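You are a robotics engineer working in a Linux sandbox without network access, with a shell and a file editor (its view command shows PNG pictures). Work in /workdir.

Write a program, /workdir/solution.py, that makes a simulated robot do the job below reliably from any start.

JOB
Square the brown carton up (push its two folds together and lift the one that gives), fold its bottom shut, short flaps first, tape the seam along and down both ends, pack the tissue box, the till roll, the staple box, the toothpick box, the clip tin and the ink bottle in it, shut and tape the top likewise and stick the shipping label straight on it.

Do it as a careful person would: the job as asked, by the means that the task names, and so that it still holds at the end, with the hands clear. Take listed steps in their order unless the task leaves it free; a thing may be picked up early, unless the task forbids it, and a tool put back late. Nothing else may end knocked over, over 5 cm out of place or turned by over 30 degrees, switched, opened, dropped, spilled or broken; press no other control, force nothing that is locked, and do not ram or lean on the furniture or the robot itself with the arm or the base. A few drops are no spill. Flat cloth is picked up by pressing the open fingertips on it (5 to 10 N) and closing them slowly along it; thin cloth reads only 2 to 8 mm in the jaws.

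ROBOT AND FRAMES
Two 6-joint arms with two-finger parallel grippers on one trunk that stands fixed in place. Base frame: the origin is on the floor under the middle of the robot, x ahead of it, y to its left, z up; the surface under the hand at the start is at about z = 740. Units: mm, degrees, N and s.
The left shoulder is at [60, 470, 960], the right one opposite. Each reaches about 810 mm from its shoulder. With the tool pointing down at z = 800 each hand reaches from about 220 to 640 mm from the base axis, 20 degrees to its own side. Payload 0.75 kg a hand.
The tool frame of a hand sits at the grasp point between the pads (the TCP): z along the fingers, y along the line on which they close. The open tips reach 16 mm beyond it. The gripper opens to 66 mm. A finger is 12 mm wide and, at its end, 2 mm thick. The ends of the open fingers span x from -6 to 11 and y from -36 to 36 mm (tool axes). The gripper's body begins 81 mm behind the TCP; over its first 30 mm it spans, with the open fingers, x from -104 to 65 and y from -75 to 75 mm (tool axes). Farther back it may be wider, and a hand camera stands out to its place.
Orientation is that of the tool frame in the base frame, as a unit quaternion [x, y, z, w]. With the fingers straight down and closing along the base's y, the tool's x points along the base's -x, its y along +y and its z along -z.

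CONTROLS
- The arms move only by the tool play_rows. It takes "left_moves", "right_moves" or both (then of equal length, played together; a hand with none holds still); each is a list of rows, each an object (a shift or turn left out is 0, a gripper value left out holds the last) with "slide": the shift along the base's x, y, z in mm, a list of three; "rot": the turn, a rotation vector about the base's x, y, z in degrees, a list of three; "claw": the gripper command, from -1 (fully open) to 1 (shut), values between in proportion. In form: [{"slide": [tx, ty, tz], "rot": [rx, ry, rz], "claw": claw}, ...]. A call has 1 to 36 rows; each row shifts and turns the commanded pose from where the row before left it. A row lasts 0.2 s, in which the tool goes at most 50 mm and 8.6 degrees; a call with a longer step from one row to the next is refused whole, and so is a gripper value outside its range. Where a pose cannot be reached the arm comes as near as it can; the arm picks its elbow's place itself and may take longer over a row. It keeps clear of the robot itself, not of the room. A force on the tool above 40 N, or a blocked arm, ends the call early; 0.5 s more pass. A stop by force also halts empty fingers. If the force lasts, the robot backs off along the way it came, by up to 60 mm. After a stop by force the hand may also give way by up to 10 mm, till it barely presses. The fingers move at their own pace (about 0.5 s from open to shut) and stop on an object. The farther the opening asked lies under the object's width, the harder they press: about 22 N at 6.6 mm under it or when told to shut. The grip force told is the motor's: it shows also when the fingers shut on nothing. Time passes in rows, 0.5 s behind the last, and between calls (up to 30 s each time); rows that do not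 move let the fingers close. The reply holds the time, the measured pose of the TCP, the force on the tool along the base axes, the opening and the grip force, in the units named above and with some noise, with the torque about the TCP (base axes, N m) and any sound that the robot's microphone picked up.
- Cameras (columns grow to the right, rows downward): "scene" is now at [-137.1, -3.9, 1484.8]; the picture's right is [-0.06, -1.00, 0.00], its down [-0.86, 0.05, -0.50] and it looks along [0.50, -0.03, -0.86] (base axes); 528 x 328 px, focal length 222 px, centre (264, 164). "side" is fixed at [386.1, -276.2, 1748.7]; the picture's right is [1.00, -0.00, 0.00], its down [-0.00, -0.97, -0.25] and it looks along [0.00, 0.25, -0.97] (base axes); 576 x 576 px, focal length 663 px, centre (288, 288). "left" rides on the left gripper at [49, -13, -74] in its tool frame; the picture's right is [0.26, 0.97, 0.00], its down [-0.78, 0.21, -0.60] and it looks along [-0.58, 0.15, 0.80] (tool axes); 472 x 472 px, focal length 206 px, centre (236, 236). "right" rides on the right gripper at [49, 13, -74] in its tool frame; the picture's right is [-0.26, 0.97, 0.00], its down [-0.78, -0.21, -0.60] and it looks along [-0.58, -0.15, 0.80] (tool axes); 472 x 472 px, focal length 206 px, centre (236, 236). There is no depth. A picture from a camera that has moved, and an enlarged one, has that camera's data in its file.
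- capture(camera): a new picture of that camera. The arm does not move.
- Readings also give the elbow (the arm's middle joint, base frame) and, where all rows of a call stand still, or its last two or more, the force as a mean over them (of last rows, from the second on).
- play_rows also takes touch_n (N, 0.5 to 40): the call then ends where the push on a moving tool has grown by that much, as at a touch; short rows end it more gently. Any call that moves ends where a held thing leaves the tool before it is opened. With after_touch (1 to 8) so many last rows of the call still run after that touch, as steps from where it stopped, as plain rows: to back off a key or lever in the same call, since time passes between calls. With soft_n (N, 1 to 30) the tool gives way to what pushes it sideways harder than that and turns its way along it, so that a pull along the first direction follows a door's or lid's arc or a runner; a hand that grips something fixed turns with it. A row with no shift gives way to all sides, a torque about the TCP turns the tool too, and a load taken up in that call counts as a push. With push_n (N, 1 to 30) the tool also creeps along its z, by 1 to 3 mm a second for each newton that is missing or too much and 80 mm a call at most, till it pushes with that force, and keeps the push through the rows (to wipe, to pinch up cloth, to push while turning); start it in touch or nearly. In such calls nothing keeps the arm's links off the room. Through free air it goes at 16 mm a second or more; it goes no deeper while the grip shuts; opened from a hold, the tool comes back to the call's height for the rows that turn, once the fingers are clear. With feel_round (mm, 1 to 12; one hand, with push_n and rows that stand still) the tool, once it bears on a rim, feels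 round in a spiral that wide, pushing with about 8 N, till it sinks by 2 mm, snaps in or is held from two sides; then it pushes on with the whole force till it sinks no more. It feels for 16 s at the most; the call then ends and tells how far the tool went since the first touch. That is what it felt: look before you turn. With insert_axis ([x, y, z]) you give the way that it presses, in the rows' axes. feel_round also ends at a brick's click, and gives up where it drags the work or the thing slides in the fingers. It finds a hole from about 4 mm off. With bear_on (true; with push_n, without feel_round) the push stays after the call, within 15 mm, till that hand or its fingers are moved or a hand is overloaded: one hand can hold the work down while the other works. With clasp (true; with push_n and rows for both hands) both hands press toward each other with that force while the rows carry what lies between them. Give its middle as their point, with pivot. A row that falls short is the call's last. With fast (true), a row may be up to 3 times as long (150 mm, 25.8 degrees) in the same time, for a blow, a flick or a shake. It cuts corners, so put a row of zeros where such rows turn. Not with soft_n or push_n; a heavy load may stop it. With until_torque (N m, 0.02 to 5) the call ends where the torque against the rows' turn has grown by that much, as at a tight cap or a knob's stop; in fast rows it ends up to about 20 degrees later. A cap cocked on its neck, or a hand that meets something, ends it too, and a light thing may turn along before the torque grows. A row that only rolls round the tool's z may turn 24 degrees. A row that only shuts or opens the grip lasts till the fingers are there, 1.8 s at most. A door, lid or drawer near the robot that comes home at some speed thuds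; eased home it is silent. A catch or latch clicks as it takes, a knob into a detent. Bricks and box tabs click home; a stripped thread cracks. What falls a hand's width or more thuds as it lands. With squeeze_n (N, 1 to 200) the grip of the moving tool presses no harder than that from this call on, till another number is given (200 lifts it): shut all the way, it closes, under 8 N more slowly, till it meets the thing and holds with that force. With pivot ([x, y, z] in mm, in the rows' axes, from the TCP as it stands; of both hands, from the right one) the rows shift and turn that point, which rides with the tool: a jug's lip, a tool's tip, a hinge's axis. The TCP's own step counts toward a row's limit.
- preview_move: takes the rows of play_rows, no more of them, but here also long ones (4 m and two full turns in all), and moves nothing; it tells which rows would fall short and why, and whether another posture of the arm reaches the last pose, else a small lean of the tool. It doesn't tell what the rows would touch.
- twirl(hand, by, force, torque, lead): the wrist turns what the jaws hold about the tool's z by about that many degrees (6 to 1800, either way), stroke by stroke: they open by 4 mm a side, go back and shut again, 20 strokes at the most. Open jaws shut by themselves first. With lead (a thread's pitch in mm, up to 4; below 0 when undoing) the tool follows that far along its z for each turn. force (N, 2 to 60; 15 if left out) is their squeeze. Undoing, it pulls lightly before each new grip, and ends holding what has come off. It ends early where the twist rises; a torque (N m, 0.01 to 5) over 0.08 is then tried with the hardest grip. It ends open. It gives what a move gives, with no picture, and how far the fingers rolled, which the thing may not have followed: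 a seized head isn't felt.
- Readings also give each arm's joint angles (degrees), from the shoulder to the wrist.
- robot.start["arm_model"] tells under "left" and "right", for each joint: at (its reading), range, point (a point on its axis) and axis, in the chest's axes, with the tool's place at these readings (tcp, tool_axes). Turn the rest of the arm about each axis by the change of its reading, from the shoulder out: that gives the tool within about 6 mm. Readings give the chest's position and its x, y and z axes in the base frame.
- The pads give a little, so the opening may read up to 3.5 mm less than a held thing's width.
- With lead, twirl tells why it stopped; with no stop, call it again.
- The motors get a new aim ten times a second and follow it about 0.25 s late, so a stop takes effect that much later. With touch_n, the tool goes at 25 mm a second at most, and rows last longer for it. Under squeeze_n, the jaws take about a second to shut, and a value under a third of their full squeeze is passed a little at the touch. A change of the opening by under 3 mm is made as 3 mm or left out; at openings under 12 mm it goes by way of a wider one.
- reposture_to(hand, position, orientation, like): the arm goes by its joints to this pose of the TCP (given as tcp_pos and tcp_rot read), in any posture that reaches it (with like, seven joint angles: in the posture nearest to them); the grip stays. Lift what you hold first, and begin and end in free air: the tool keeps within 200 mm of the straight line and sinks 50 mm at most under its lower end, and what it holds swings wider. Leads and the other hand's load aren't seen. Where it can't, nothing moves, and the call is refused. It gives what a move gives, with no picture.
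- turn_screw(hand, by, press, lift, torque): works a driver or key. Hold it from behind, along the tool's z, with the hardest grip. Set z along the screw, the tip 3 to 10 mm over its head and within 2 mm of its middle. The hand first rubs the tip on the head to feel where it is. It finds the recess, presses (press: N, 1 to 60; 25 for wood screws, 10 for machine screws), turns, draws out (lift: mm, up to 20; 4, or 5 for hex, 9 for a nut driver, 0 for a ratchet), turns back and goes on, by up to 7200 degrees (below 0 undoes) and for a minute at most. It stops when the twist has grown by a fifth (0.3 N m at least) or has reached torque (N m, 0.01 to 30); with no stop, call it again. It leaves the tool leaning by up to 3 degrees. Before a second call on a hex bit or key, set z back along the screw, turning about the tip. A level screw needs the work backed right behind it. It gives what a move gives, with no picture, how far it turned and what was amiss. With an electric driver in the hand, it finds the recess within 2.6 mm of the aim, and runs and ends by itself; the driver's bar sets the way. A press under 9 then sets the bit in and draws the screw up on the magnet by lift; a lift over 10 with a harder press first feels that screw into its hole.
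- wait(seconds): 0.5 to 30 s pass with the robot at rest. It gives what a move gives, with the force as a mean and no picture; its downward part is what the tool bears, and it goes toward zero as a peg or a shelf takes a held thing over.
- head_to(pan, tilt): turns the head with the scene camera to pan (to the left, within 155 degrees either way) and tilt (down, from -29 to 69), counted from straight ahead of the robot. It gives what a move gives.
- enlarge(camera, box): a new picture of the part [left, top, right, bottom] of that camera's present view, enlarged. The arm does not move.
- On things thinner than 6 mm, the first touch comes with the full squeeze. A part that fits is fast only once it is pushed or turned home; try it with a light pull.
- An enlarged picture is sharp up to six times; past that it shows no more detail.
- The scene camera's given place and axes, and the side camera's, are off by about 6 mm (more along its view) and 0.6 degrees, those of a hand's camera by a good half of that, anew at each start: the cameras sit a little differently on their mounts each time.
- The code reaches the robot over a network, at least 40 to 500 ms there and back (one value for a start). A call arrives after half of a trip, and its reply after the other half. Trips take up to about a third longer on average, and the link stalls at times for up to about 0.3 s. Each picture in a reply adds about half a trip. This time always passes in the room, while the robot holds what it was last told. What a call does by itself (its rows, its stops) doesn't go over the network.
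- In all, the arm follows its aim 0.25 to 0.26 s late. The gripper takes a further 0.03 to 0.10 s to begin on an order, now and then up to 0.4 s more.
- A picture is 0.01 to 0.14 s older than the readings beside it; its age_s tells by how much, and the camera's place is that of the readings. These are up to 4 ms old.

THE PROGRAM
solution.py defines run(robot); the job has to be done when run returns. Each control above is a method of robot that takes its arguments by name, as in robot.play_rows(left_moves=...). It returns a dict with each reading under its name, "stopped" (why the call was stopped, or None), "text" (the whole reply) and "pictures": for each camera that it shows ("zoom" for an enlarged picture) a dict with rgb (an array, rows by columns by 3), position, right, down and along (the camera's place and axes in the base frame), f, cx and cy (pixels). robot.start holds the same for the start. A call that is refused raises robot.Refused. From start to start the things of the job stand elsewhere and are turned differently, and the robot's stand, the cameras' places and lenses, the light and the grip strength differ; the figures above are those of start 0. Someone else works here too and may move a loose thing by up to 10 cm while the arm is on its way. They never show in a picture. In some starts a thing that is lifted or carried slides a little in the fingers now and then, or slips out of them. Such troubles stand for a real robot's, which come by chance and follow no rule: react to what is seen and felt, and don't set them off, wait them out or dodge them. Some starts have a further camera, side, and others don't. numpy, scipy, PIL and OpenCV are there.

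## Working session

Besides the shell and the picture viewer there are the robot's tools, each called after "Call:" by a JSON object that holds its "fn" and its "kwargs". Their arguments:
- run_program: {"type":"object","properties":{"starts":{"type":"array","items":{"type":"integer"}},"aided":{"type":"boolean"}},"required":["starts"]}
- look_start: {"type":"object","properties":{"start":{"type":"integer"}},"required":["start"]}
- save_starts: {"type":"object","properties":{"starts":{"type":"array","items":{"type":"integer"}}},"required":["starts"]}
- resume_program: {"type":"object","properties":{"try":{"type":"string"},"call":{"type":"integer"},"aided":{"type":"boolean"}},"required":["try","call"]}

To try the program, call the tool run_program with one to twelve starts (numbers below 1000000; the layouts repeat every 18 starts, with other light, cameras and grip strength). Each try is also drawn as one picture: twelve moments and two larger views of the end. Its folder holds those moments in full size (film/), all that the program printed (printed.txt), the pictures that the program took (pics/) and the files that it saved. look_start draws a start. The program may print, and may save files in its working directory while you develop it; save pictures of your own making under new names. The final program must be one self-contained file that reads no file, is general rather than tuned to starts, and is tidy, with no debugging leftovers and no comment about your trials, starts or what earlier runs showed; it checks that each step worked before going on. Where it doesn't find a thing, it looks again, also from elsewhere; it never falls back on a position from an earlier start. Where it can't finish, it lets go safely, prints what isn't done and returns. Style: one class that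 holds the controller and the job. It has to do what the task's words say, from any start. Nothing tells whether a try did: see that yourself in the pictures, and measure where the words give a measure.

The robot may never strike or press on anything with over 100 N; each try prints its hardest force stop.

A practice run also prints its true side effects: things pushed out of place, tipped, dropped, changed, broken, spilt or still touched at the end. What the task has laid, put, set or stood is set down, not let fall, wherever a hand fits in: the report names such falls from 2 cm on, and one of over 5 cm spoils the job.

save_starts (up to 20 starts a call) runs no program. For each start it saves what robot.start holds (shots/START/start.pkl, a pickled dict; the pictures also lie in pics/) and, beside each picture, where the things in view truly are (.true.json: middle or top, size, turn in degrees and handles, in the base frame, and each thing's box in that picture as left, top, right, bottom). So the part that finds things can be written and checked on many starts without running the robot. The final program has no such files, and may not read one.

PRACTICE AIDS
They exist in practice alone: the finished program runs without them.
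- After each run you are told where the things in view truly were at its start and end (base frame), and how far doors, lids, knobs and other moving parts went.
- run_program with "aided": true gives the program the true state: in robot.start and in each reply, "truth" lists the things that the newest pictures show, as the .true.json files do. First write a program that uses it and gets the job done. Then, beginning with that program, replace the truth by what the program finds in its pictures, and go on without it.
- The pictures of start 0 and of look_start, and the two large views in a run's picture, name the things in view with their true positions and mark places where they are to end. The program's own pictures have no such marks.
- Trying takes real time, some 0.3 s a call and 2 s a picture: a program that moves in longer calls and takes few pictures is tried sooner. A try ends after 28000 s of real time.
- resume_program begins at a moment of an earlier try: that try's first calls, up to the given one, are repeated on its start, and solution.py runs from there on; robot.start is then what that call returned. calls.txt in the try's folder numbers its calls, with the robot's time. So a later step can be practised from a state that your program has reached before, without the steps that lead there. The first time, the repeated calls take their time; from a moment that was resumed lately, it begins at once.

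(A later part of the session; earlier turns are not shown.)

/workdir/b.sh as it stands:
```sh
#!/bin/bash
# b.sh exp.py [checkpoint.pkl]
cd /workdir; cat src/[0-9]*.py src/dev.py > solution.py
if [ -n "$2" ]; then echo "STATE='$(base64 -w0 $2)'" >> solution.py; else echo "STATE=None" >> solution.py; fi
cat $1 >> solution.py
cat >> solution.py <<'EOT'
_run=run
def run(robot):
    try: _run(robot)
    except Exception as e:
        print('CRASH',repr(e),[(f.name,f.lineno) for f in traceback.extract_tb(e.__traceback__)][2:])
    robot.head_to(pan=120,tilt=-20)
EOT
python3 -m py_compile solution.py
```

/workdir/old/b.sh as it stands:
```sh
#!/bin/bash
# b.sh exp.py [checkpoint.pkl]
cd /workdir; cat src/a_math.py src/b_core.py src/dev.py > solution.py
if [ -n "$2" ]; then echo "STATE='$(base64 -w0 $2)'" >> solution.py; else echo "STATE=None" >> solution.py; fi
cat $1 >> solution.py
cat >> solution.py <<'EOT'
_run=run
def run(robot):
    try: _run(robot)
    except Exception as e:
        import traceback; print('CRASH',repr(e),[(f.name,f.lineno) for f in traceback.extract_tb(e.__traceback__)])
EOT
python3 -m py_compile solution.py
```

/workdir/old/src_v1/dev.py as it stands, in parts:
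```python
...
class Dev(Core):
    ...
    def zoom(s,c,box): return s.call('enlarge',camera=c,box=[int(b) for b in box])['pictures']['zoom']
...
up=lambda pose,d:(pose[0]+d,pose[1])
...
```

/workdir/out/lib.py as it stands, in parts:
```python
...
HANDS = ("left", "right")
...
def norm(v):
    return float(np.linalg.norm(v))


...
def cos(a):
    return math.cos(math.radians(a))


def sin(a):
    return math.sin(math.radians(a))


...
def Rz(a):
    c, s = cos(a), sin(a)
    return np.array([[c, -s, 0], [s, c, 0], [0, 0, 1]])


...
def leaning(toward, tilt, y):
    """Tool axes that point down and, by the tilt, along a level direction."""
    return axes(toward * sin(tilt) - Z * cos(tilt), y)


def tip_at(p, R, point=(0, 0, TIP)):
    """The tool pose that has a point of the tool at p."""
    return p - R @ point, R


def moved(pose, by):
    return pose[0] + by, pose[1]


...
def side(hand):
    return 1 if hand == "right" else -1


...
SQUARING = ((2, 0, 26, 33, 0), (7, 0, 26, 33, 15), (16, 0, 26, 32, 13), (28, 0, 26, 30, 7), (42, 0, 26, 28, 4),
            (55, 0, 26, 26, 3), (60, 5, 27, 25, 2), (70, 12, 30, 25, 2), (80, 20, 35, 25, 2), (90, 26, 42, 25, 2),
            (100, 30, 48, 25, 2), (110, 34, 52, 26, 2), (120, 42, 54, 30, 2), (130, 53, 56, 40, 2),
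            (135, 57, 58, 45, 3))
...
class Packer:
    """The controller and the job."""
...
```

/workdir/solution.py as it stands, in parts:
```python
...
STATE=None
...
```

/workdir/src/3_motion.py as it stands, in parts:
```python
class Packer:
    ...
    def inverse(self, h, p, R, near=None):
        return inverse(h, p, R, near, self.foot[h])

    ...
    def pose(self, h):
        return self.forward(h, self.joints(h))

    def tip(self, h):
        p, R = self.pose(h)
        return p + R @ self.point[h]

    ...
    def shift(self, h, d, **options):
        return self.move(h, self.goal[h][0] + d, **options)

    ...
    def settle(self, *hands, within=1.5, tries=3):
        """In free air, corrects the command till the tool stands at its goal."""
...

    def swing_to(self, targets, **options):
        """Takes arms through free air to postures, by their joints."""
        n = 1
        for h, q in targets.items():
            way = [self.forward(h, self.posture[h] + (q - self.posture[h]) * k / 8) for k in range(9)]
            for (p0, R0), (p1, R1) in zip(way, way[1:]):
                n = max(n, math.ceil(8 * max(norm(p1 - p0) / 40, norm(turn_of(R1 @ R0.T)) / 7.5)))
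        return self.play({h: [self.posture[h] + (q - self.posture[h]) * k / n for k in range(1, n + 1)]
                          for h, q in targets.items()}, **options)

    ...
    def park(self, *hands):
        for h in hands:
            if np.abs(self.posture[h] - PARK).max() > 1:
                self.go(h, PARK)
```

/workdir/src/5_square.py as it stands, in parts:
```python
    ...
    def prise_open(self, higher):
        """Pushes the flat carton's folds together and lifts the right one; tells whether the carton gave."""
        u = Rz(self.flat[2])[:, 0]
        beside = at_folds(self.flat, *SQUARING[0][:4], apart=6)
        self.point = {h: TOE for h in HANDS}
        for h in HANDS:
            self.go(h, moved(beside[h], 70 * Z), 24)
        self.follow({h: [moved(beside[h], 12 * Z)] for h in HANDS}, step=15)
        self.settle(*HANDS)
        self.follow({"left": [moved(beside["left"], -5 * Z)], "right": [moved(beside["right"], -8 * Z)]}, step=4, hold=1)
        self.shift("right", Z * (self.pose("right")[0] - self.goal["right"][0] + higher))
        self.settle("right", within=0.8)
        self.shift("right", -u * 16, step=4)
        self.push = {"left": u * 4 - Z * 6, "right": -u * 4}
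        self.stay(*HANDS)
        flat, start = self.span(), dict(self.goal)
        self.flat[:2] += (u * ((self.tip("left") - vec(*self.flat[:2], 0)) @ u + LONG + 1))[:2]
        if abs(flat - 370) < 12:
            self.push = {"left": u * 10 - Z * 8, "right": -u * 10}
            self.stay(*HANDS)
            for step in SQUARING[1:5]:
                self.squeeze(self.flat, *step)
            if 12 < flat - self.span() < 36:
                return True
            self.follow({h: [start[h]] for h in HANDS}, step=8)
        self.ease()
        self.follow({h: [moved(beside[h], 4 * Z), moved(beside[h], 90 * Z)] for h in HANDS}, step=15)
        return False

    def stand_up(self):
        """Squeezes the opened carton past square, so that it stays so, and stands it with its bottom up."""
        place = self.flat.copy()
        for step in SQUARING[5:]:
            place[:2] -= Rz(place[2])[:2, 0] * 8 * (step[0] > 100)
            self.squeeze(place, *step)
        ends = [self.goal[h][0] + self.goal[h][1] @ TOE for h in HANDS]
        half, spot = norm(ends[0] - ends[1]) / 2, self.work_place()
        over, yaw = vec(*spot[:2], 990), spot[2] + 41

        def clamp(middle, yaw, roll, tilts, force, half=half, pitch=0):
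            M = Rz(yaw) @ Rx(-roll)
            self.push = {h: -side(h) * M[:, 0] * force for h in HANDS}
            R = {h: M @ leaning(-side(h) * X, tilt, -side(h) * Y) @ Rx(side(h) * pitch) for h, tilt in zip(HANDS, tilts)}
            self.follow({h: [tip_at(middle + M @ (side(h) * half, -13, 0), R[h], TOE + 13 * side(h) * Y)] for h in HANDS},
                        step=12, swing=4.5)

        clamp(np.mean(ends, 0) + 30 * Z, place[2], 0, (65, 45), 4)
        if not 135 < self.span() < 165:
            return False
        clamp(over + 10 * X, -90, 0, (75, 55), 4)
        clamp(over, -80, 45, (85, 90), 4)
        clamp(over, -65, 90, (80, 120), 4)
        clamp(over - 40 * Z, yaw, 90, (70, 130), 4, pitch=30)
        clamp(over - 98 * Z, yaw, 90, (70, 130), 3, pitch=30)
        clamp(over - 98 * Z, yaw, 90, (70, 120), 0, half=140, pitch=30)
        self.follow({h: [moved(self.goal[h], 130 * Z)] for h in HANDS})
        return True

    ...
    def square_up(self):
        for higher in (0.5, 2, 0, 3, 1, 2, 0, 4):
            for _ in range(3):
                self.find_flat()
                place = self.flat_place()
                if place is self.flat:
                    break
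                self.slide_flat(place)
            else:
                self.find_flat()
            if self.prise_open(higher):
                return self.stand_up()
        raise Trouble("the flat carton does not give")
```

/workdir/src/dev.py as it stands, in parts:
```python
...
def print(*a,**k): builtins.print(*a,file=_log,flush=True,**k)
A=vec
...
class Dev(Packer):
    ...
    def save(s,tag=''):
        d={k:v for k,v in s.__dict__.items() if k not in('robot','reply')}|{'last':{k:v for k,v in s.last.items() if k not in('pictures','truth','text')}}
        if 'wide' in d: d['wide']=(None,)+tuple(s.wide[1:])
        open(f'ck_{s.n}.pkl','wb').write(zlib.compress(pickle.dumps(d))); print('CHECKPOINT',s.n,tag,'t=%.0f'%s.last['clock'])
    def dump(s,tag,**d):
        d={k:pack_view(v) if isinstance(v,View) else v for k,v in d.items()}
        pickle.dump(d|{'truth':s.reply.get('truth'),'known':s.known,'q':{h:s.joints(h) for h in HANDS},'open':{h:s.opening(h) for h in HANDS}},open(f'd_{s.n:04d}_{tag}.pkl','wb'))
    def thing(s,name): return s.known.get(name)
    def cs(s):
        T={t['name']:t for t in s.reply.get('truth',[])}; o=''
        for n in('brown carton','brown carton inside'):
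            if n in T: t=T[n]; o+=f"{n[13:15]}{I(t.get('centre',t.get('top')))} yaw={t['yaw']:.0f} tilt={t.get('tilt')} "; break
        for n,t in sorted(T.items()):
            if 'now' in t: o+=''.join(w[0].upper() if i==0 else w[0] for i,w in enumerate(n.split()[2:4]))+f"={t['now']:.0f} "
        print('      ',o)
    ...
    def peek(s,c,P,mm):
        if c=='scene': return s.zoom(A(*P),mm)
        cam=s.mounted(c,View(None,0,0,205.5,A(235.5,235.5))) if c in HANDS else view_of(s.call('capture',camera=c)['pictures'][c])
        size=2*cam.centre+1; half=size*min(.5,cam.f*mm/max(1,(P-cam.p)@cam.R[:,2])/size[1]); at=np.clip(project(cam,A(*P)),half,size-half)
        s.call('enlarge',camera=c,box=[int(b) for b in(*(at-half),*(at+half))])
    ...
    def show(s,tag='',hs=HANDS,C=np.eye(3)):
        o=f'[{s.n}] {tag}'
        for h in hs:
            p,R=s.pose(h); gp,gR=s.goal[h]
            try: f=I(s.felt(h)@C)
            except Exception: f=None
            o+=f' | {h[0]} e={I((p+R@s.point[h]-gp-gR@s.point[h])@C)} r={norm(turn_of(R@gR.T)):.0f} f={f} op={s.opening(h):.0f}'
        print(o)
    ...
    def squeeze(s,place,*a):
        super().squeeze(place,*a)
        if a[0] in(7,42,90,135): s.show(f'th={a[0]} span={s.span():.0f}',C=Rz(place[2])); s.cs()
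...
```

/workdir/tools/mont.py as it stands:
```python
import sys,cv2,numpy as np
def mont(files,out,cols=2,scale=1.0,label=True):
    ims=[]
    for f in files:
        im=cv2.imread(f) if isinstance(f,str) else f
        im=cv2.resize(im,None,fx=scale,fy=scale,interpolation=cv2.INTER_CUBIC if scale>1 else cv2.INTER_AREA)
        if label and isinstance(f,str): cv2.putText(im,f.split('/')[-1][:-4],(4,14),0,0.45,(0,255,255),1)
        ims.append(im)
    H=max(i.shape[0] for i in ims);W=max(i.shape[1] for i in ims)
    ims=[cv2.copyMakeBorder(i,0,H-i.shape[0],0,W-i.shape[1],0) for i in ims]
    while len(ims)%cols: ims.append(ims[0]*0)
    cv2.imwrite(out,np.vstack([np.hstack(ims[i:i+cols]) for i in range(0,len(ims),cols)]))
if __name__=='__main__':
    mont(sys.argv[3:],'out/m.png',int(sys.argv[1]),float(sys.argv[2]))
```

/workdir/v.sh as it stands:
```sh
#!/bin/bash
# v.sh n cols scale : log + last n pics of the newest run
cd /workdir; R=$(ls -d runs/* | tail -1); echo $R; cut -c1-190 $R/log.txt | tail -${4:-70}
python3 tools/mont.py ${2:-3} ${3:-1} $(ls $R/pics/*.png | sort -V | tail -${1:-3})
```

Call:
{"fn": "run_program", "kwargs": {"starts": [1,7], "aided": true}}

```text
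start 1: the program ran to its end; ended at 198 s after 107 calls; force stops 1, the hardest at 49 N; side effects: none; picture: runs/055_start1/film.png
truly, at the start (base frame, mm): tissue box middle [415.0, 258.0, 768.0], turned 2.0 degrees; brown carton inside top [443.0, -63.0, 823.0], turned -111.0 degrees; till roll middle [421.0, 102.0, 776.0], turned -88.0 degrees; staple box middle [319.0, 254.0, 761.0], turned 2.0 degrees; toothpick box middle [325.0, 98.0, 763.0], turned 2.0 degrees; clip tin middle [322.0, 176.0, 762.0], turned -88.0 degrees; ink bottle middle [418.0, 180.0, 779.0], turned -88.0 degrees; shipping label middle [533.0, 184.0, 823.0], turned -88.0 degrees; brown carton back bottom flap middle [341.0, -195.0, 751.0], turned to 0.0 degrees (shut 90.0, open 0.0); brown carton front bottom flap middle [400.0, -46.0, 742.0], turned to 0.0 degrees (shut 90.0, open 0.0); brown carton left bottom flap middle [413.0, -24.0, 748.0], turned to 0.0 degrees (shut 90.0, open 0.0); brown carton back wall middle [426.0, -228.0, 751.0], turned to 178.0 degrees (shut 90.0, open 0.0); goods board middle [453.0, 181.0, 744.0], turned -88.0 degrees; brown carton left wall middle [494.0, -56.0, 748.0], turned to 2.0 degrees (shut 90.0, open 0.0); label feeder middle [559.0, 185.0, 785.0], turned -88.0 degrees; brown carton back top flap middle [511.0, -262.0, 751.0], turned to 0.0 degrees (shut 90.0, open 0.0)
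truly, at the end (base frame, mm): brown carton middle [382.0, -226.0, 871.0], turned -59.0 degrees; tissue box middle [415.0, 258.0, 768.0], turned 2.0 degrees; brown carton inside top [452.0, -184.0, 916.0], turned -59.0 degrees; till roll middle [421.0, 102.0, 776.0], turned -88.0 degrees; staple box middle [319.0, 254.0, 761.0], turned 2.0 degrees; toothpick box middle [325.0, 98.0, 763.0], turned 2.0 degrees; clip tin middle [322.0, 176.0, 762.0], turned -88.0 degrees; ink bottle middle [418.0, 180.0, 779.0], turned -88.0 degrees; shipping label middle [533.0, 184.0, 823.0], turned -88.0 degrees; brown carton front bottom flap middle [381.0, -226.0, 963.0], turned to -1.1 degrees (shut 90.0, open 0.0); brown carton right bottom flap middle [505.0, -274.0, 959.0], turned to 1.0 degrees (shut 90.0, open 0.0); red tape gun middle [512.0, -481.0, 777.0], turned 2.0 degrees; brown carton right wall middle [506.0, -274.0, 871.0], turned to 91.0 degrees (shut 90.0, open 0.0); tape gun board middle [514.0, -484.0, 744.0], turned -88.0 degrees; brown carton right top flap middle [506.0, -274.0, 784.0], turned to 0.0 degrees (shut 90.0, open 0.0); brown carton front top flap middle [381.0, -226.0, 780.0], turned to -0.8 degrees (shut 90.0, open 0.0)
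truly, parts that move: brown carton back bottom flap turns from 90 (shut) to 0 (open) degrees: 0 at the start, -1.4 to 0 on the way, -1.3 at the end; brown carton front bottom flap turns from 90 (shut) to 0 (open) degrees: 0 at the start, -3.4 to 0 on the way, -1.1 at the end; brown carton left bottom flap turns from 90 (shut) to 0 (open) degrees: 0 at the start, 0 to 2.9 on the way, 1.3 at the end; brown carton back wall turns from 90 (shut) to 0 (open) degrees: 178 at the start, 45 to 178 on the way, 89 at the end; brown carton left wall turns from 90 (shut) to 0 (open) degrees: 2 at the start, 2 to 135 on the way, 91 at the end; brown carton back top flap turns from 90 (shut) to 0 (open) degrees: 0 at the start, 0 to 3.7 on the way, 3.7 at the end; brown carton right bottom flap turns from 90 (shut) to 0 (open) degrees: -0 at the start, -0 to 6.8 on the way, 1 at the end; brown carton left top flap turns from 90 (shut) to 0 (open) degrees: 0 at the start, -1.2 to 0 on the way, -1.2 at the end

start 7: the program ran to its end; ended at 201 s after 106 calls; force stops 1, the hardest at 40 N; side effects: none; picture: runs/055_start7/film.png
truly, at the start (base frame, mm): brown carton middle [503.0, -136.0, 742.0], turned -98.0 degrees; tissue box middle [421.0, 195.0, 768.0], turned 68.0 degrees; brown carton inside top [458.0, -129.0, 823.0], turned -98.0 degrees; till roll middle [565.0, 136.0, 776.0], turned -22.0 degrees; staple box middle [384.0, 105.0, 761.0], turned 68.0 degrees; toothpick box middle [529.0, 46.0, 763.0], turned 68.0 degrees; clip tin middle [456.0, 76.0, 762.0], turned -22.0 degrees; ink bottle middle [493.0, 166.0, 779.0], turned -22.0 degrees; shipping label middle [536.0, 272.0, 823.0], turned -22.0 degrees; brown carton left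 bottom flap middle [419.0, -99.0, 748.0], turned to 0.0 degrees (shut 90.0, open 0.0); goods board middle [506.0, 198.0, 744.0], turned -22.0 degrees; brown carton front bottom flap middle [412.0, -123.0, 742.0], turned to 0.0 degrees (shut 90.0, open 0.0); label feeder middle [546.0, 296.0, 785.0], turned -22.0 degrees; brown carton left wall middle [506.0, -111.0, 748.0], turned to 2.0 degrees (shut 90.0, open 0.0); brown carton back bottom flap middle [390.0, -282.0, 751.0], turned to 0.0 degrees (shut 90.0, open 0.0); brown carton back wall middle [481.0, -294.0, 751.0], turned to 178.0 degrees (shut 90.0, open 0.0)
truly, at the end (base frame, mm): brown carton middle [442.0, -163.0, 742.0], turned -100.0 degrees; tissue box middle [421.0, 195.0, 768.0], turned 68.0 degrees; brown carton inside top [398.0, -155.0, 824.0], turned -100.0 degrees; till roll middle [565.0, 136.0, 776.0], turned -22.0 degrees; staple box middle [384.0, 105.0, 761.0], turned 68.0 degrees; toothpick box middle [529.0, 46.0, 763.0], turned 68.0 degrees; clip tin middle [456.0, 76.0, 762.0], turned -22.0 degrees; ink bottle middle [493.0, 166.0, 779.0], turned -22.0 degrees; shipping label middle [536.0, 272.0, 823.0], turned -22.0 degrees; red tape gun middle [466.0, -515.0, 777.0], turned -10.0 degrees; tape gun board middle [466.0, -519.0, 744.0], turned -100.0 degrees; brown carton right bottom flap middle [330.0, -296.0, 809.0], turned to 0.5 degrees (shut 90.0, open 0.0); brown carton right wall middle [416.0, -312.0, 809.0], turned to 56.1 degrees (shut 90.0, open 0.0); brown carton back bottom flap middle [337.0, -235.0, 878.0], turned to 0.0 degrees (shut 90.0, open 0.0); brown carton back wall middle [427.0, -251.0, 878.0], turned to 123.9 degrees (shut 90.0, open 0.0); brown carton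 right top flap middle [502.0, -326.0, 809.0], turned to 0.9 degrees (shut 90.0, open 0.0)
truly, parts that move: brown carton left bottom flap turns from 90 (shut) to 0 (open) degrees: 0 at the start, 0 to 0.8 on the way, 0.8 at the end; brown carton front bottom flap turns from 90 (shut) to 0 (open) degrees: 0 at the start, 0 to 0 on the way, -0 at the end; brown carton left wall turns from 90 (shut) to 0 (open) degrees: 2 at the start, 2 to 135 on the way, 56.1 at the end; brown carton back bottom flap turns from 90 (shut) to 0 (open) degrees: 0 at the start, 0 to 0 on the way, 0 at the end; brown carton back wall turns from 90 (shut) to 0 (open) degrees: 178 at the start, 45 to 178 on the way, 123.9 at the end; brown carton right bottom flap turns from 90 (shut) to 0 (open) degrees: -0 at the start, -0 to 0.5 on the way, 0.5 at the end; brown carton left top flap turns from 90 (shut) to 0 (open) degrees: 0 at the start, 0 to 0.7 on the way, 0.7 at the end; brown carton front top flap turns from 90 (shut) to 0 (open) degrees: 0 at the start, 0 to 1.3 on the way, 1.3 at the end
```

```bash
cd /workdir && for r in $(ls -d runs/* | tail -2); do echo $r; cut -c1-150 $r/log.txt; done
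```

```text
runs/055_start1
views 21 flat [ 479.9  -77.3 -111.8]
CHECKPOINT 48  t=95
[49] flat [ 485.  -79. -111.] off [ 5.1 -1.7  0.8]
[56] flat [ 426. -110. -111.] off [0.9 3.9 0.9]
[63] flat [ 426. -110. -111.] off [0.3 3.6 0.8]
[70] flat [ 426. -110. -111.] off [0.3 3.6 0.8]
   [77] STOP stopped in row 7 (right hand): the force on the tool passed its limit at 49 N (the readings are from after the
[82] th=7 span=361 | l e=[-1  3  2] r=1 f=[ 11  -3 -14] op=23 | r e=[-9  1  3] r=1 f=[ 0 -5  9] op=24
       in[388 -87 824] yaw=-111 tilt=None Bb=0 Bw=172 Fb=0 Ft=0 Lb=0 Lt=0 Lw=8 Rb=-0 
[85] th=42 span=345 | l e=[-1  3  2] r=0 f=[ 5  0 -7] op=23 | r e=[-1  0  1] r=1 f=[ 1 -3  4] op=24
       in[388 -87 826] yaw=-111 tilt=None Bb=0 Bw=141 Fb=0 Ft=0 Lb=0 Lt=0 Lw=39 Rb=-0 
prise 0.5 True
[90] th=90 span=266 | l e=[-1 -2 -6] r=1 f=[ 0 -2  2] op=24 | r e=[0 2 1] r=0 f=[-2 -1 -2] op=24
       in[ 365 -129  859] yaw=-111 tilt=None Bb=0 Bt=0 Bw=93 Fb=0 Lb=0 Lt=0 Lw=87 Rb=-0 
[95] th=135 span=150 | l e=[ -3   0 -12] r=1 f=[ 1 -3  4] op=24 | r e=[-1  5  7] r=1 f=[-6  1 -3] op=24
       in[ 353 -169  874] yaw=-111 tilt=None Bb=0 Bt=0 Bw=45 Fb=0 Lb=0 Lt=0 Lw=135 Rb=-0 
True
[103]  | l e=[-4  0 -2] r=1 f=[-1  1  7] op=24 | r e=[ 1 -2 -3] r=1 f=[-1  0  2] op=24
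       [ 382 -226  871] yaw=-59 tilt=90 Fb=-1 Ft=-1 Rb=1 Rt=0 Rw=91 
{'name': 'brown carton inside', 'top': [452.0, -184.0, 916.0], 'size': [198.0, 148.0], 'yaw': -59.0}
CHECKPOINT 106  t=195
runs/055_start7
views 21 flat [ 501.2 -132.5  -97.3]
CHECKPOINT 48  t=92
[49] flat [ 503. -136.  -98.] off [ 1.8 -3.5 -0.7]
[56] flat [385. -82. -98.] off [ 4.6  1.  -0.8]
[63] flat [383. -81. -97.] off [4.  1.7 0.2]
[70] flat [382. -81. -97.] off [0.6 1.8 0.1]
   [76] STOP stopped in row 7 (right hand): the force on the tool passed its limit at 40 N (the readings are from after the
[81] th=7 span=362 | l e=[0 2 3] r=1 f=[ 14   1 -17] op=25 | r e=[-8 -1  2] r=1 f=[-6 -4  1] op=28
       [385 -76 745] yaw=-99 tilt=1 Bb=0 Bw=175 Fb=0 Lb=0 Lt=0 Lw=5 Rt=-0 
[84] th=42 span=345 | l e=[0 2 3] r=0 f=[  9   3 -14] op=26 | r e=[0 2 1] r=1 f=[-3 -2  1] op=28
       [385 -78 746] yaw=-98 tilt=1 Bb=0 Bw=143 Fb=0 Lb=0 Lt=1 Lw=37 Rt=-0 
prise 0.5 True
[89] th=90 span=265 | l e=[ 0 -3 -8] r=1 f=[-1 -2  5] op=24 | r e=[0 1 2] r=1 f=[ 1 -3  4] op=28
       [380 -91 783] yaw=-98 tilt=23 Bb=0 Bw=92 Fb=0 Lb=0 Lt=1 Lw=88 Rt=-0 
[94] th=135 span=150 | l e=[ -1  -1 -12] r=1 f=[ 2 -1  4] op=24 | r e=[1 5 6] r=1 f=[-4  0 -1] op=28
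       [ 380 -102  822] yaw=-98 tilt=51 Bb=0 Bw=45 Fb=0 Lb=0 Lt=1 Lw=135 Rt=-0 
True
[102]  | l e=[ 1  1 -5] r=1 f=[-6 10  6] op=24 | r e=[ 0 -2 -4] r=1 f=[-2  0  2] op=28
       [ 442 -163  742] yaw=-100 tilt=0 Bb=0 Bw=124 Rb=0 Rt=1 Rw=56 
{'name': 'brown carton inside', 'top': [398.0, -155.0, 824.0], 'size': [198.0, 148.0], 'yaw': -100.0}
CHECKPOINT 105  t=198
```

View /workdir/runs/055_start1/film.png

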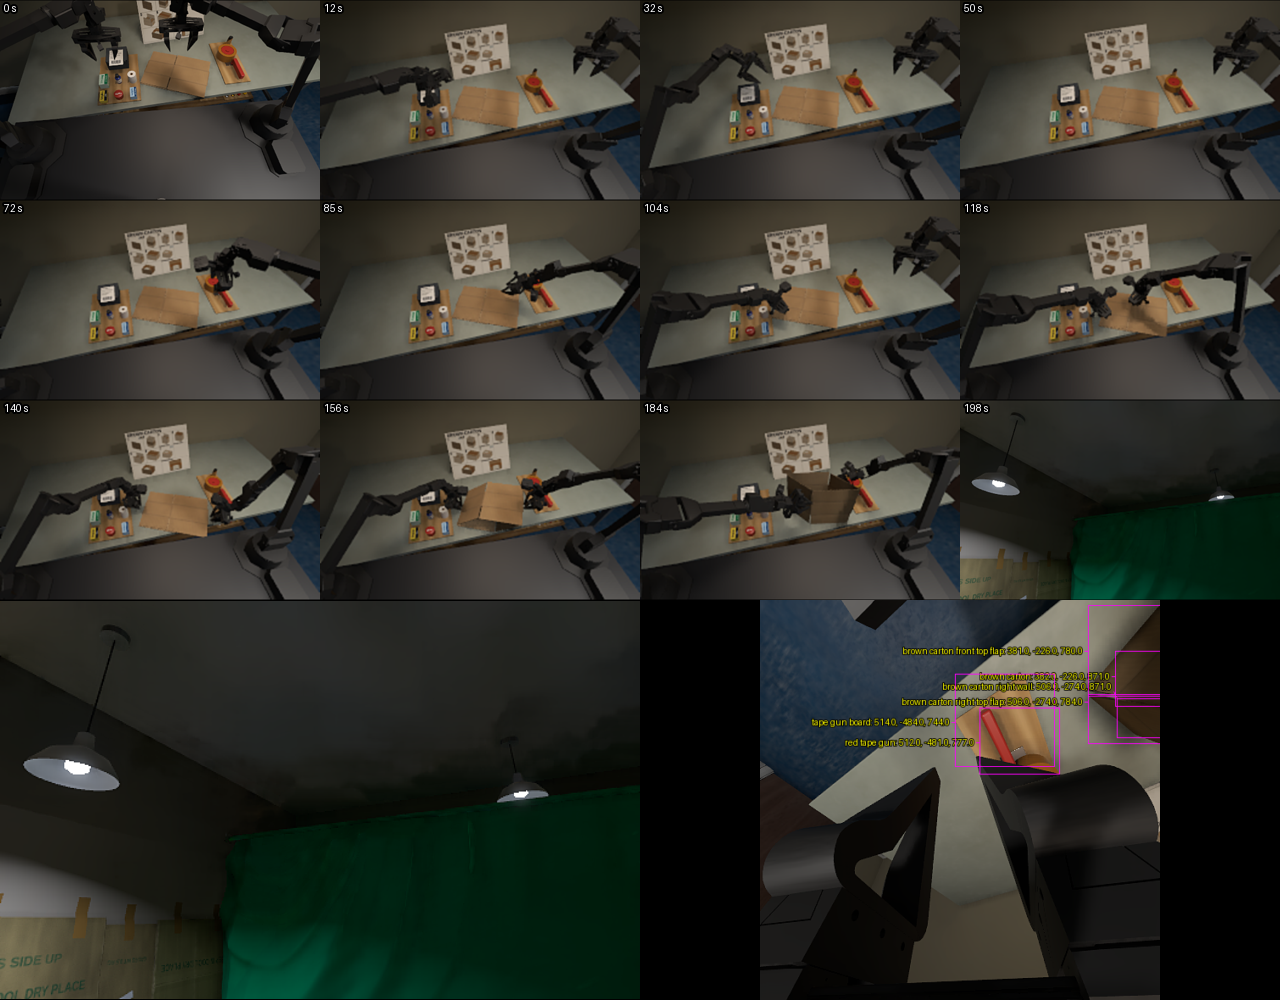

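```bash
cd /workdir && python3 - <<'E'
s=open('/workdir/src/5_square.py').read()
s=s.replace('''        self.follow({h: [moved(beside[h], 12 * Z)] for h in HANDS}, step=15)
        self.settle(*HANDS)
        self.follow({"left": [moved(beside["left"], -5 * Z)], "right": [moved(beside["right"], -8 * Z)]}, step=4, hold=1)
        self.shift("right", Z * (self.pose("right")[0] - self.goal["right"][0] + higher))
''','''        self.follow({h: [moved(beside[h], 16 * Z)] for h in HANDS}, step=15)
        self.settle(*HANDS)
        self.follow({"left": [moved(beside["left"], 4 * Z)], "right": [beside["right"]]}, step=5)
        self.touch_down(*HANDS)
        self.shift("right", Z * higher)
''')
s=s.replace('''    def stand_up(self):
        """Squeezes the opened carton past square, so that it stays so, and stands it with its bottom up."""
        place = self.flat.copy()
        for step in SQUARING[5:]:
            place[:2] -= Rz(place[2])[:2, 0] * 8 * (step[0] > 100)
            self.squeeze(place, *step)
''','''    def overbend(self):
        """Squeezes the opened carton past square, so that it springs back to square."""
        for step in SQUARING[5:]:
            self.flat[:2] -= Rz(self.flat[2])[:2, 0] * 8 * (step[0] > 100)
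            self.squeeze(self.flat, *step)

    def stand_up(self):
        """Lifts the carton by its folds and stands it with its bottom up."""
''').replace("30 * Z, place[2]","30 * Z, self.flat[2]").replace("                return self.stand_up()","                self.overbend()\n                return self.stand_up()")
s=s.replace("if place is self.flat:","if norm((place - self.flat) * (1, 1, 3)) < 9:")
open('/workdir/src/5_square.py','w').write(s)
s=open('/workdir/src/3_motion.py').read()
s=s.replace('''    def swing_to(''','''    def touch_down(self, *hands, most=16):
        """Lowers hands in small steps till they bear on something."""
        for _ in range(most // 2):
            was = {h: self.tip(h)[2] for h in hands}
            self.follow({h: [moved(self.goal[h], -2 * Z)] for h in hands})
            for h in was:
                if was[h] - self.tip(h)[2] < 0.5 and self.pose(h)[0][2] - self.goal[h][0][2] > 2:
                    self.goal[h] = moved(self.goal[h], Z * (self.pose(h)[0] - self.goal[h][0]))
                    self.posture[h] = self.inverse(h, *self.goal[h], self.posture[h])
                    hands = [other for other in hands if other != h]
            if not hands:
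                return True
        return False

    def swing_to(''')
open('/workdir/src/3_motion.py','w').write(s)
s=open('/workdir/src/dev.py').read()
s+='''    verbose=False
    def follow(s,paths,*a,**k):
        r=super().follow(paths,*a,**k)
        if s.verbose: s.show(hs=list(paths)); s.cs()
        return r
def checkpointed(*names):
    for nm in names:
        def f(s,*a,_f=getattr(Dev,nm),_n=nm,**k): s.save(_n); return _f(s,*a,**k)
        setattr(Dev,nm,f)
def verbose(*names):
    for nm in names:
        def f(s,*a,_f=getattr(Dev,nm),**k):
            Dev.verbose=True
            try: return _f(s,*a,**k)
            finally: Dev.verbose=False
        setattr(Dev,nm,f)
'''
open('/workdir/src/dev.py','w').write(s)
E
cat > e.py <<'E'
def run(robot):
    b=Dev(robot,STATE); verbose('stand_up'); checkpointed('stand_up','overbend')
    o=b.overbend
    def ob():
        o()
        for h in HANDS: b.peek(h,b.tip(h),40)
    Dev.overbend=lambda s:ob()
    print(b.square_up()); b.park(*HANDS); b.dump('box',view=b.zoom(A(400,-190,880),220)); b.cs(); b.save()
E
./b.sh e.py runs/055_start7/ck_48.pkl
```

```text
(no output)
```

Call:
{"fn": "resume_program", "kwargs": {"try": "055_start7", "call": 48, "aided": true}}

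```text
start 7: the program ran to its end; ended at 188 s after 52 calls; force stops 0; side effects: none; picture: runs/056_start7/film.png
truly, at the start (base frame, mm): brown carton middle [503.0, -136.0, 742.0], turned -98.0 degrees; tissue box middle [421.0, 195.0, 768.0], turned 68.0 degrees; brown carton inside top [458.0, -129.0, 823.0], turned -98.0 degrees; till roll middle [565.0, 136.0, 776.0], turned -22.0 degrees; staple box middle [384.0, 105.0, 761.0], turned 68.0 degrees; toothpick box middle [529.0, 46.0, 763.0], turned 68.0 degrees; clip tin middle [456.0, 76.0, 762.0], turned -22.0 degrees; ink bottle middle [493.0, 166.0, 779.0], turned -22.0 degrees; shipping label middle [536.0, 272.0, 823.0], turned -22.0 degrees; brown carton left bottom flap middle [419.0, -99.0, 748.0], turned to 0.0 degrees (shut 90.0, open 0.0); goods board middle [506.0, 198.0, 744.0], turned -22.0 degrees; brown carton front bottom flap middle [412.0, -123.0, 742.0], turned to 0.0 degrees (shut 90.0, open 0.0); label feeder middle [546.0, 296.0, 785.0], turned -22.0 degrees; brown carton left wall middle [506.0, -111.0, 748.0], turned to 2.0 degrees (shut 90.0, open 0.0); brown carton back bottom flap middle [390.0, -282.0, 751.0], turned to 0.0 degrees (shut 90.0, open 0.0); brown carton back wall middle [481.0, -294.0, 751.0], turned to 178.0 degrees (shut 90.0, open 0.0)
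truly, at the end (base frame, mm): brown carton middle [257.0, -188.0, 871.0], turned -131.0 degrees; tissue box middle [421.0, 195.0, 768.0], turned 68.0 degrees; brown carton inside top [319.0, -241.0, 916.0], turned -131.0 degrees; till roll middle [565.0, 136.0, 776.0], turned -22.0 degrees; staple box middle [384.0, 105.0, 761.0], turned 68.0 degrees; toothpick box middle [529.0, 47.0, 763.0], turned 68.0 degrees; clip tin middle [456.0, 76.0, 762.0], turned -22.0 degrees; ink bottle middle [493.0, 166.0, 779.0], turned -22.0 degrees; shipping label middle [536.0, 272.0, 823.0], turned -22.0 degrees; brown carton right bottom flap middle [254.0, -317.0, 959.0], turned to -0.0 degrees (shut 90.0, open 0.0); brown carton back bottom flap middle [389.0, -283.0, 963.0], turned to 1.5 degrees (shut 90.0, open 0.0); brown carton right wall middle [254.0, -317.0, 871.0], turned to 95.0 degrees (shut 90.0, open 0.0); brown carton back wall middle [390.0, -284.0, 871.0], turned to 85.0 degrees (shut 90.0, open 0.0); red tape gun middle [466.0, -515.0, 777.0], turned -10.0 degrees; tape gun board middle [466.0, -519.0, 744.0], turned -100.0 degrees; brown carton right top flap middle [254.0, -316.0, 784.0], turned to 0.7 degrees (shut 90.0, open 0.0)
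truly, parts that move: brown carton left bottom flap turns from 90 (shut) to 0 (open) degrees: 0 at the start, 0 to 1.5 on the way, 1.5 at the end; brown carton front bottom flap turns from 90 (shut) to 0 (open) degrees: 0 at the start, 0 to 0 on the way, -0 at the end; brown carton left wall turns from 90 (shut) to 0 (open) degrees: 2 at the start, 2 to 135 on the way, 95 at the end; brown carton back bottom flap turns from 90 (shut) to 0 (open) degrees: 0 at the start, 0 to 1.5 on the way, 1.5 at the end; brown carton back wall turns from 90 (shut) to 0 (open) degrees: 178 at the start, 45 to 178 on the way, 85 at the end; brown carton left top flap turns from 90 (shut) to 0 (open) degrees: 0 at the start, 0 to 1 on the way, 1 at the end; brown carton front top flap turns from 90 (shut) to 0 (open) degrees: 0 at the start, 0 to 0 on the way, 0 at the end; brown carton back top flap turns from 90 (shut) to 0 (open) degrees: 0 at the start, 0 to 0.1 on the way, 0.1 at the end
```

```bash
cd /workdir && ./v.sh 3 3 1 40 | cut -c1-130
```

```text
runs/056_start7
[49] flat [ 503. -136.  -98.] off [ 1.8 -3.5 -0.7]
[56] flat [385. -81. -98.] off [ 4.6  2.  -0.8]
[73] th=7 span=361 | l e=[-1  3  3] r=1 f=[ 13   2 -11] op=24 | r e=[-8 -2  3] r=1 f=[-5 -4  6] op=24
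       [388 -74 743] yaw=-100 tilt=0 Bb=0 Bt=0 Bw=172 Fb=0 Lb=0 Lt=0 Lw=8 
[76] th=42 span=345 | l e=[-1  3  3] r=1 f=[ 6  2 -9] op=24 | r e=[-1  0  0] r=1 f=[-5 -1 -5] op=24
       [388 -75 745] yaw=-100 tilt=1 Bb=0 Bt=0 Bw=142 Fb=-0 Lb=0 Lt=1 Lw=38 
prise 0.5 True
CHECKPOINT 76 overbend t=142
[81] th=90 span=267 | l e=[-1  2 -3] r=0 f=[-1 -2  6] op=24 | r e=[0 0 2] r=0 f=[-1 -2 -1] op=24
       [387 -87 786] yaw=-99 tilt=24 Bb=0 Bt=0 Bw=93 Fb=-0 Lb=0 Lt=1 Lw=87 
[86] th=135 span=150 | l e=[-2  4 -3] r=1 f=[-1 -3  5] op=24 | r e=[0 2 4] r=1 f=[-5  0 -3] op=24
       [388 -95 827] yaw=-99 tilt=55 Bb=0 Bt=0 Bw=45 Fb=-0 Lb=0 Lt=1 Lw=135 
CHECKPOINT 88 stand_up t=158
[89]  | l e=[1 0 0] r=0 f=[-1 -2  2] op=24 | r e=[ 0 -2  0] r=1 f=[-3  0  3] op=24
       [ 384 -103  855] yaw=-99 tilt=50 Bb=0 Bw=45 Lb=0 Lt=1 Lw=135 Rb=-0 Rw=135 
[90]  | l e=[7 5 5] r=1 f=[ 1 -7  0] op=24 | r e=[-2  1 -2] r=0 f=[-5  0  4] op=24
       [ 432 -185  906] yaw=-98 tilt=52 Bb=0 Bw=45 Lb=0 Lt=1 Lw=135 Rb=-0 Rw=135 
[91]  | l e=[ 3  1 -2] r=0 f=[ 0 -2  3] op=24 | r e=[-7  8  0] r=1 f=[-2 -2  4] op=24
       [ 297 -159  878] yaw=-156 tilt=91 Bb=1 Bw=54 Fb=-0 Lb=1 Lw=126 Rb=-0 Rw=126 
[92]  | l e=[ 9  3 -1] r=1 f=[  4 -10   0] op=24 | r e=[-8  7 -4] r=2 f=[1 2 1] op=24
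       [ 276 -189  874] yaw=-139 tilt=90 Bb=1 Bw=57 Fb=-0 Lb=1 Lw=123 Rb=-0 Rw=123 
[93]  | l e=[12  5  3] r=2 f=[ 1 -2 -8] op=24 | r e=[-9  9 -1] r=3 f=[ 2  3 -3] op=24
       [ 251 -189  870] yaw=-131 tilt=88 Bb=2 Bt=0 Bw=82 Fb=-0 Lb=2 Lt=1 Lw=98 
[94]  | l e=[11  5  6] r=1 f=[-3  5 -5] op=24 | r e=[-9  9  1] r=2 f=[0 0 3] op=24
       [ 249 -190  869] yaw=-131 tilt=88 Bb=2 Bt=0 Bw=85 Fb=-0 Lb=2 Lt=1 Lw=95 
[95]  | l e=[ 7  2 -1] r=1 f=[-3  5  7] op=24 | r e=[-3  1 -1] r=1 f=[-2 -2  4] op=24
       [ 257 -188  871] yaw=-131 tilt=90 Bb=2 Bt=0 Bw=85 Fb=-0 Lb=2 Lt=1 Lw=95 
[96]  | l e=[ 4  3 -1] r=0 f=[-2  2  5] op=24 | r e=[-1 -2 -4] r=1 f=[-1  0  2] op=24
       [ 257 -188  871] yaw=-131 tilt=90 Bb=2 Bt=0 Bw=85 Fb=-0 Lb=2 Lw=95 Rb=-0 
True
       [ 257 -188  871] yaw=-131 tilt=90 Bb=2 Bw=85 Fb=-0 Rb=-0 Rw=95 
CHECKPOINT 99  t=185
```

View /workdir/out/m.png

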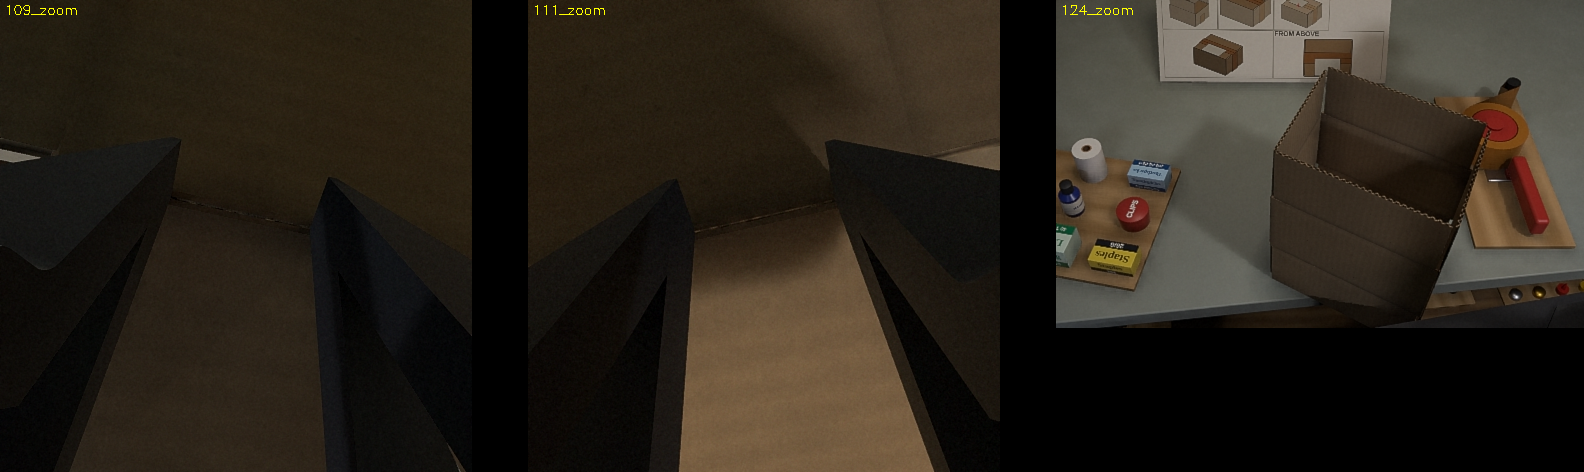

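```bash
cd /workdir && cat > e.py <<'E'
def run(robot):
    b=Dev(robot,STATE)
    for st in ((130,53,56,40,1),(120,42,54,30,1),(110,32,52,25,.7),(100,20,44,25,.7),(92,8,34,25,.5),(85,3,30,25,0)):
        b.flat[:2]+=Rz(b.flat[2])[:2,0]*6; Packer.squeeze(b,b.flat,*st)
    u=Rz(b.flat[2])[:,0]; b.cs()
    b.follow({'left':[moved(b.goal['left'],-u*12+Z*10)],'right':[moved(b.goal['right'],u*50)]},step=6); b.cs()
    b.follow({'left':[moved(b.goal['left'],-u*20+Z*90)]})
    b.dump('tube',view=b.zoom(A(400,-150,820),200)); b.cs(); b.save()
    t=b.thing('brown carton'); th=b.thing('brown carton left wall')['now']; C=Rz(t['yaw']); u,v=C[:,0],C[:,1]
    mid=A(*t['centre'][:2],743.5)+80*(u*cos(th)+Z*sin(th))-v*36
    b.point={h:A(0,0,16) for h in HANDS}
    def poses(m,half=111,roll=0): return {h:[tip_at(m+side(h)*half*u,leaning(-side(h)*u,60,-side(h)*v)@Rz(side(h)*roll))] for h in HANDS}
    b.follow(poses(mid,150),jaws={h:0 for h in HANDS}); b.follow(poses(mid,125)); b.settle(*HANDS); b.follow(poses(mid),step=5)
    Dev.verbose=True
    b.push={h:-side(h)*u*7 for h in HANDS}; b.follow(poses(mid),hold=1)
    for z in (40,80,120,140): b.follow(poses(mid+Z*z),step=8)
    b.zoom(A(400,-150,880),200)
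    for r in (30,60,90,45): b.follow(poses(mid+Z*140,roll=r))
    b.zoom(A(400,-150,880),200); b.save()
E
./b.sh e.py runs/056_start7/ck_88.pkl; cat runs/056_start7/calls.txt | sed -n '85,90p' | cut -c1-100
```

```text
85 156.5 s play_rows
86 157.8 s play_rows
87 158.0 s enlarge
88 158.4 s enlarge
89 160.6 s play_rows
90 163.5 s play_rows
```

Call:
{"fn": "resume_program", "kwargs": {"try": "056_start7", "call": 88, "aided": true}}

```text
start 7: the program ran to its end; ended at 200 s after 27 calls; force stops 0; side effects: none; picture: runs/057_start7/film.png
truly, at the start (base frame, mm): brown carton middle [503.0, -136.0, 742.0], turned -98.0 degrees; tissue box middle [421.0, 195.0, 768.0], turned 68.0 degrees; brown carton inside top [458.0, -129.0, 823.0], turned -98.0 degrees; till roll middle [565.0, 136.0, 776.0], turned -22.0 degrees; staple box middle [384.0, 105.0, 761.0], turned 68.0 degrees; toothpick box middle [529.0, 46.0, 763.0], turned 68.0 degrees; clip tin middle [456.0, 76.0, 762.0], turned -22.0 degrees; ink bottle middle [493.0, 166.0, 779.0], turned -22.0 degrees; shipping label middle [536.0, 272.0, 823.0], turned -22.0 degrees; brown carton left bottom flap middle [419.0, -99.0, 748.0], turned to 0.0 degrees (shut 90.0, open 0.0); goods board middle [506.0, 198.0, 744.0], turned -22.0 degrees; brown carton front bottom flap middle [412.0, -123.0, 742.0], turned to 0.0 degrees (shut 90.0, open 0.0); label feeder middle [546.0, 296.0, 785.0], turned -22.0 degrees; brown carton left wall middle [506.0, -111.0, 748.0], turned to 2.0 degrees (shut 90.0, open 0.0); brown carton back bottom flap middle [390.0, -282.0, 751.0], turned to 0.0 degrees (shut 90.0, open 0.0); brown carton back wall middle [481.0, -294.0, 751.0], turned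 to 178.0 degrees (shut 90.0, open 0.0)
truly, at the end (base frame, mm): brown carton middle [384.0, -54.0, 745.0], turned -106.0 degrees; tissue box middle [421.0, 195.0, 768.0], turned 68.0 degrees; brown carton inside top [339.0, -44.0, 826.0], turned -106.0 degrees; till roll middle [565.0, 136.0, 776.0], turned -22.0 degrees; staple box middle [384.0, 105.0, 761.0], turned 68.0 degrees; toothpick box middle [529.0, 50.0, 763.0], turned 70.0 degrees; clip tin middle [456.0, 76.0, 762.0], turned -22.0 degrees; ink bottle middle [493.0, 166.0, 779.0], turned -22.0 degrees; shipping label middle [536.0, 272.0, 823.0], turned -22.0 degrees; brown carton back wall middle [367.0, -102.0, 901.0], turned to 106.8 degrees (shut 90.0, open 0.0); brown carton back bottom flap middle [280.0, -76.0, 899.0], turned to 0.1 degrees (shut 90.0, open 0.0); brown carton left wall middle [405.0, 24.0, 827.0], turned to 73.2 degrees (shut 90.0, open 0.0); brown carton right wall middle [345.0, -181.0, 820.0], turned to 73.2 degrees (shut 90.0, open 0.0); brown carton left bottom flap middle [321.0, 49.0, 825.0], turned to 0.4 degrees (shut 90.0, open 0.0); brown carton back top flap middle [455.0, -128.0, 902.0], turned to 0.0 degrees (shut 90.0, open 0.0); brown carton right bottom flap middle [262.0, -156.0, 818.0], turned to -0.0 degrees (shut 90.0, open 0.0)
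truly, parts that move: brown carton left bottom flap turns from 90 (shut) to 0 (open) degrees: 0 at the start, 0 to 0.4 on the way, 0.4 at the end; brown carton front bottom flap turns from 90 (shut) to 0 (open) degrees: 0 at the start, 0 to 0.1 on the way, 0.1 at the end; brown carton left wall turns from 90 (shut) to 0 (open) degrees: 2 at the start, 2 to 135 on the way, 73.2 at the end; brown carton back bottom flap turns from 90 (shut) to 0 (open) degrees: 0 at the start, 0 to 0.1 on the way, 0.1 at the end; brown carton back wall turns from 90 (shut) to 0 (open) degrees: 178 at the start, 45 to 178 on the way, 106.8 at the end; brown carton right bottom flap turns from 90 (shut) to 0 (open) degrees: -0 at the start, -0 to -0 on the way, -0 at the end; brown carton right wall turns from 90 (shut) to 0 (open) degrees: 2 at the start, 2 to 135 on the way, 73.2 at the end; brown carton left top flap turns from 90 (shut) to 0 (open) degrees: 0 at the start, 0 to 1 on the way, 1 at the end
```

```bash
cd /workdir && ./v.sh 3 3 1 40 | cut -c1-110
```

```text
runs/057_start7
       in[351 -71 829] yaw=-100 tilt=None Bb=0 Bw=100 Fb=-0 Lb=0 Lt=1 Lw=80 Rb=-0 Rw=80 
       in[349 -73 827] yaw=-99 tilt=None Bb=0 Bw=102 Fb=-0 Lb=0 Lt=1 Lw=78 Rb=-0 Rw=78 
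       [394 -77 745] yaw=-99 tilt=2 Bw=102 Lb=0 Lt=1 Lw=78 Rb=-0 Rt=-0 Rw=78 
CHECKPOINT 97  t=172
[104]  | l e=[-12 -14   6] r=1 f=[-2  0  2] op=0 | r e=[-1  7  4] r=1 f=[-1  3  4] op=0
       [393 -74 764] yaw=-99 tilt=11 Bw=122 Fb=0 Lb=0 Lw=58 Rb=-0 Rt=-0 Rw=58 
[105]  | l e=[-13 -14   5] r=2 f=[-4  3  4] op=0 | r e=[-3  8  4] r=2 f=[ 0  4 -2] op=0
       [391 -65 768] yaw=-102 tilt=13 Bb=0 Bw=122 Lb=0 Lw=58 Rb=-0 Rt=-0 Rw=58 
[106]  | l e=[-16 -13   2] r=2 f=[-3  3  4] op=0 | r e=[-5  7  3] r=1 f=[ 1  4 -2] op=0
       [388 -59 769] yaw=-104 tilt=13 Bb=0 Bw=120 Lb=0 Lw=60 Rb=-0 Rt=-0 Rw=60 
[107]  | l e=[-19 -15   3] r=2 f=[-2  2  2] op=0 | r e=[-5  8  5] r=2 f=[-2  0  2] op=0
       [384 -54 745] yaw=-106 tilt=2 Bb=0 Bt=0 Bw=107 Lb=0 Lw=73 Rb=-0 Rw=73 
[108]  | l e=[-19 -15   3] r=2 f=[-1  1  2] op=0 | r e=[-7  8  5] r=1 f=[-4 -3  4] op=0
       [384 -54 745] yaw=-106 tilt=2 Bb=0 Bt=0 Bw=107 Lb=0 Lw=73 Rb=-0 Rw=73 
[110]  | l e=[-19 -15   6] r=3 f=[-1  0  1] op=0 | r e=[-7  9  7] r=2 f=[0 2 0] op=0
       [384 -54 745] yaw=-106 tilt=2 Bb=0 Bt=0 Bw=107 Lb=0 Lw=73 Rb=-0 Rw=73 
[111]  | l e=[-19 -15   7] r=3 f=[0 0 2] op=0 | r e=[-7  9  6] r=2 f=[-1  1  1] op=0
       [384 -54 745] yaw=-106 tilt=2 Bb=0 Bt=0 Bw=107 Lb=0 Lw=73 Rb=-0 Rw=73 
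[112]  | l e=[-19 -16   8] r=3 f=[0 0 1] op=0 | r e=[-8 10  8] r=3 f=[ 2  4 -2] op=0
       [384 -54 745] yaw=-106 tilt=2 Bb=0 Bt=0 Bw=107 Lb=0 Lw=73 Rb=-0 Rw=73 
[113]  | l e=[-19 -15   7] r=2 f=[-1  1  2] op=0 | r e=[-6  9  8] r=2 f=[-2  0  2] op=0
       [384 -54 745] yaw=-106 tilt=2 Bb=0 Bt=0 Bw=107 Lb=0 Lw=73 Rb=-0 Rw=73 
CHECKPOINT 114  t=196
```

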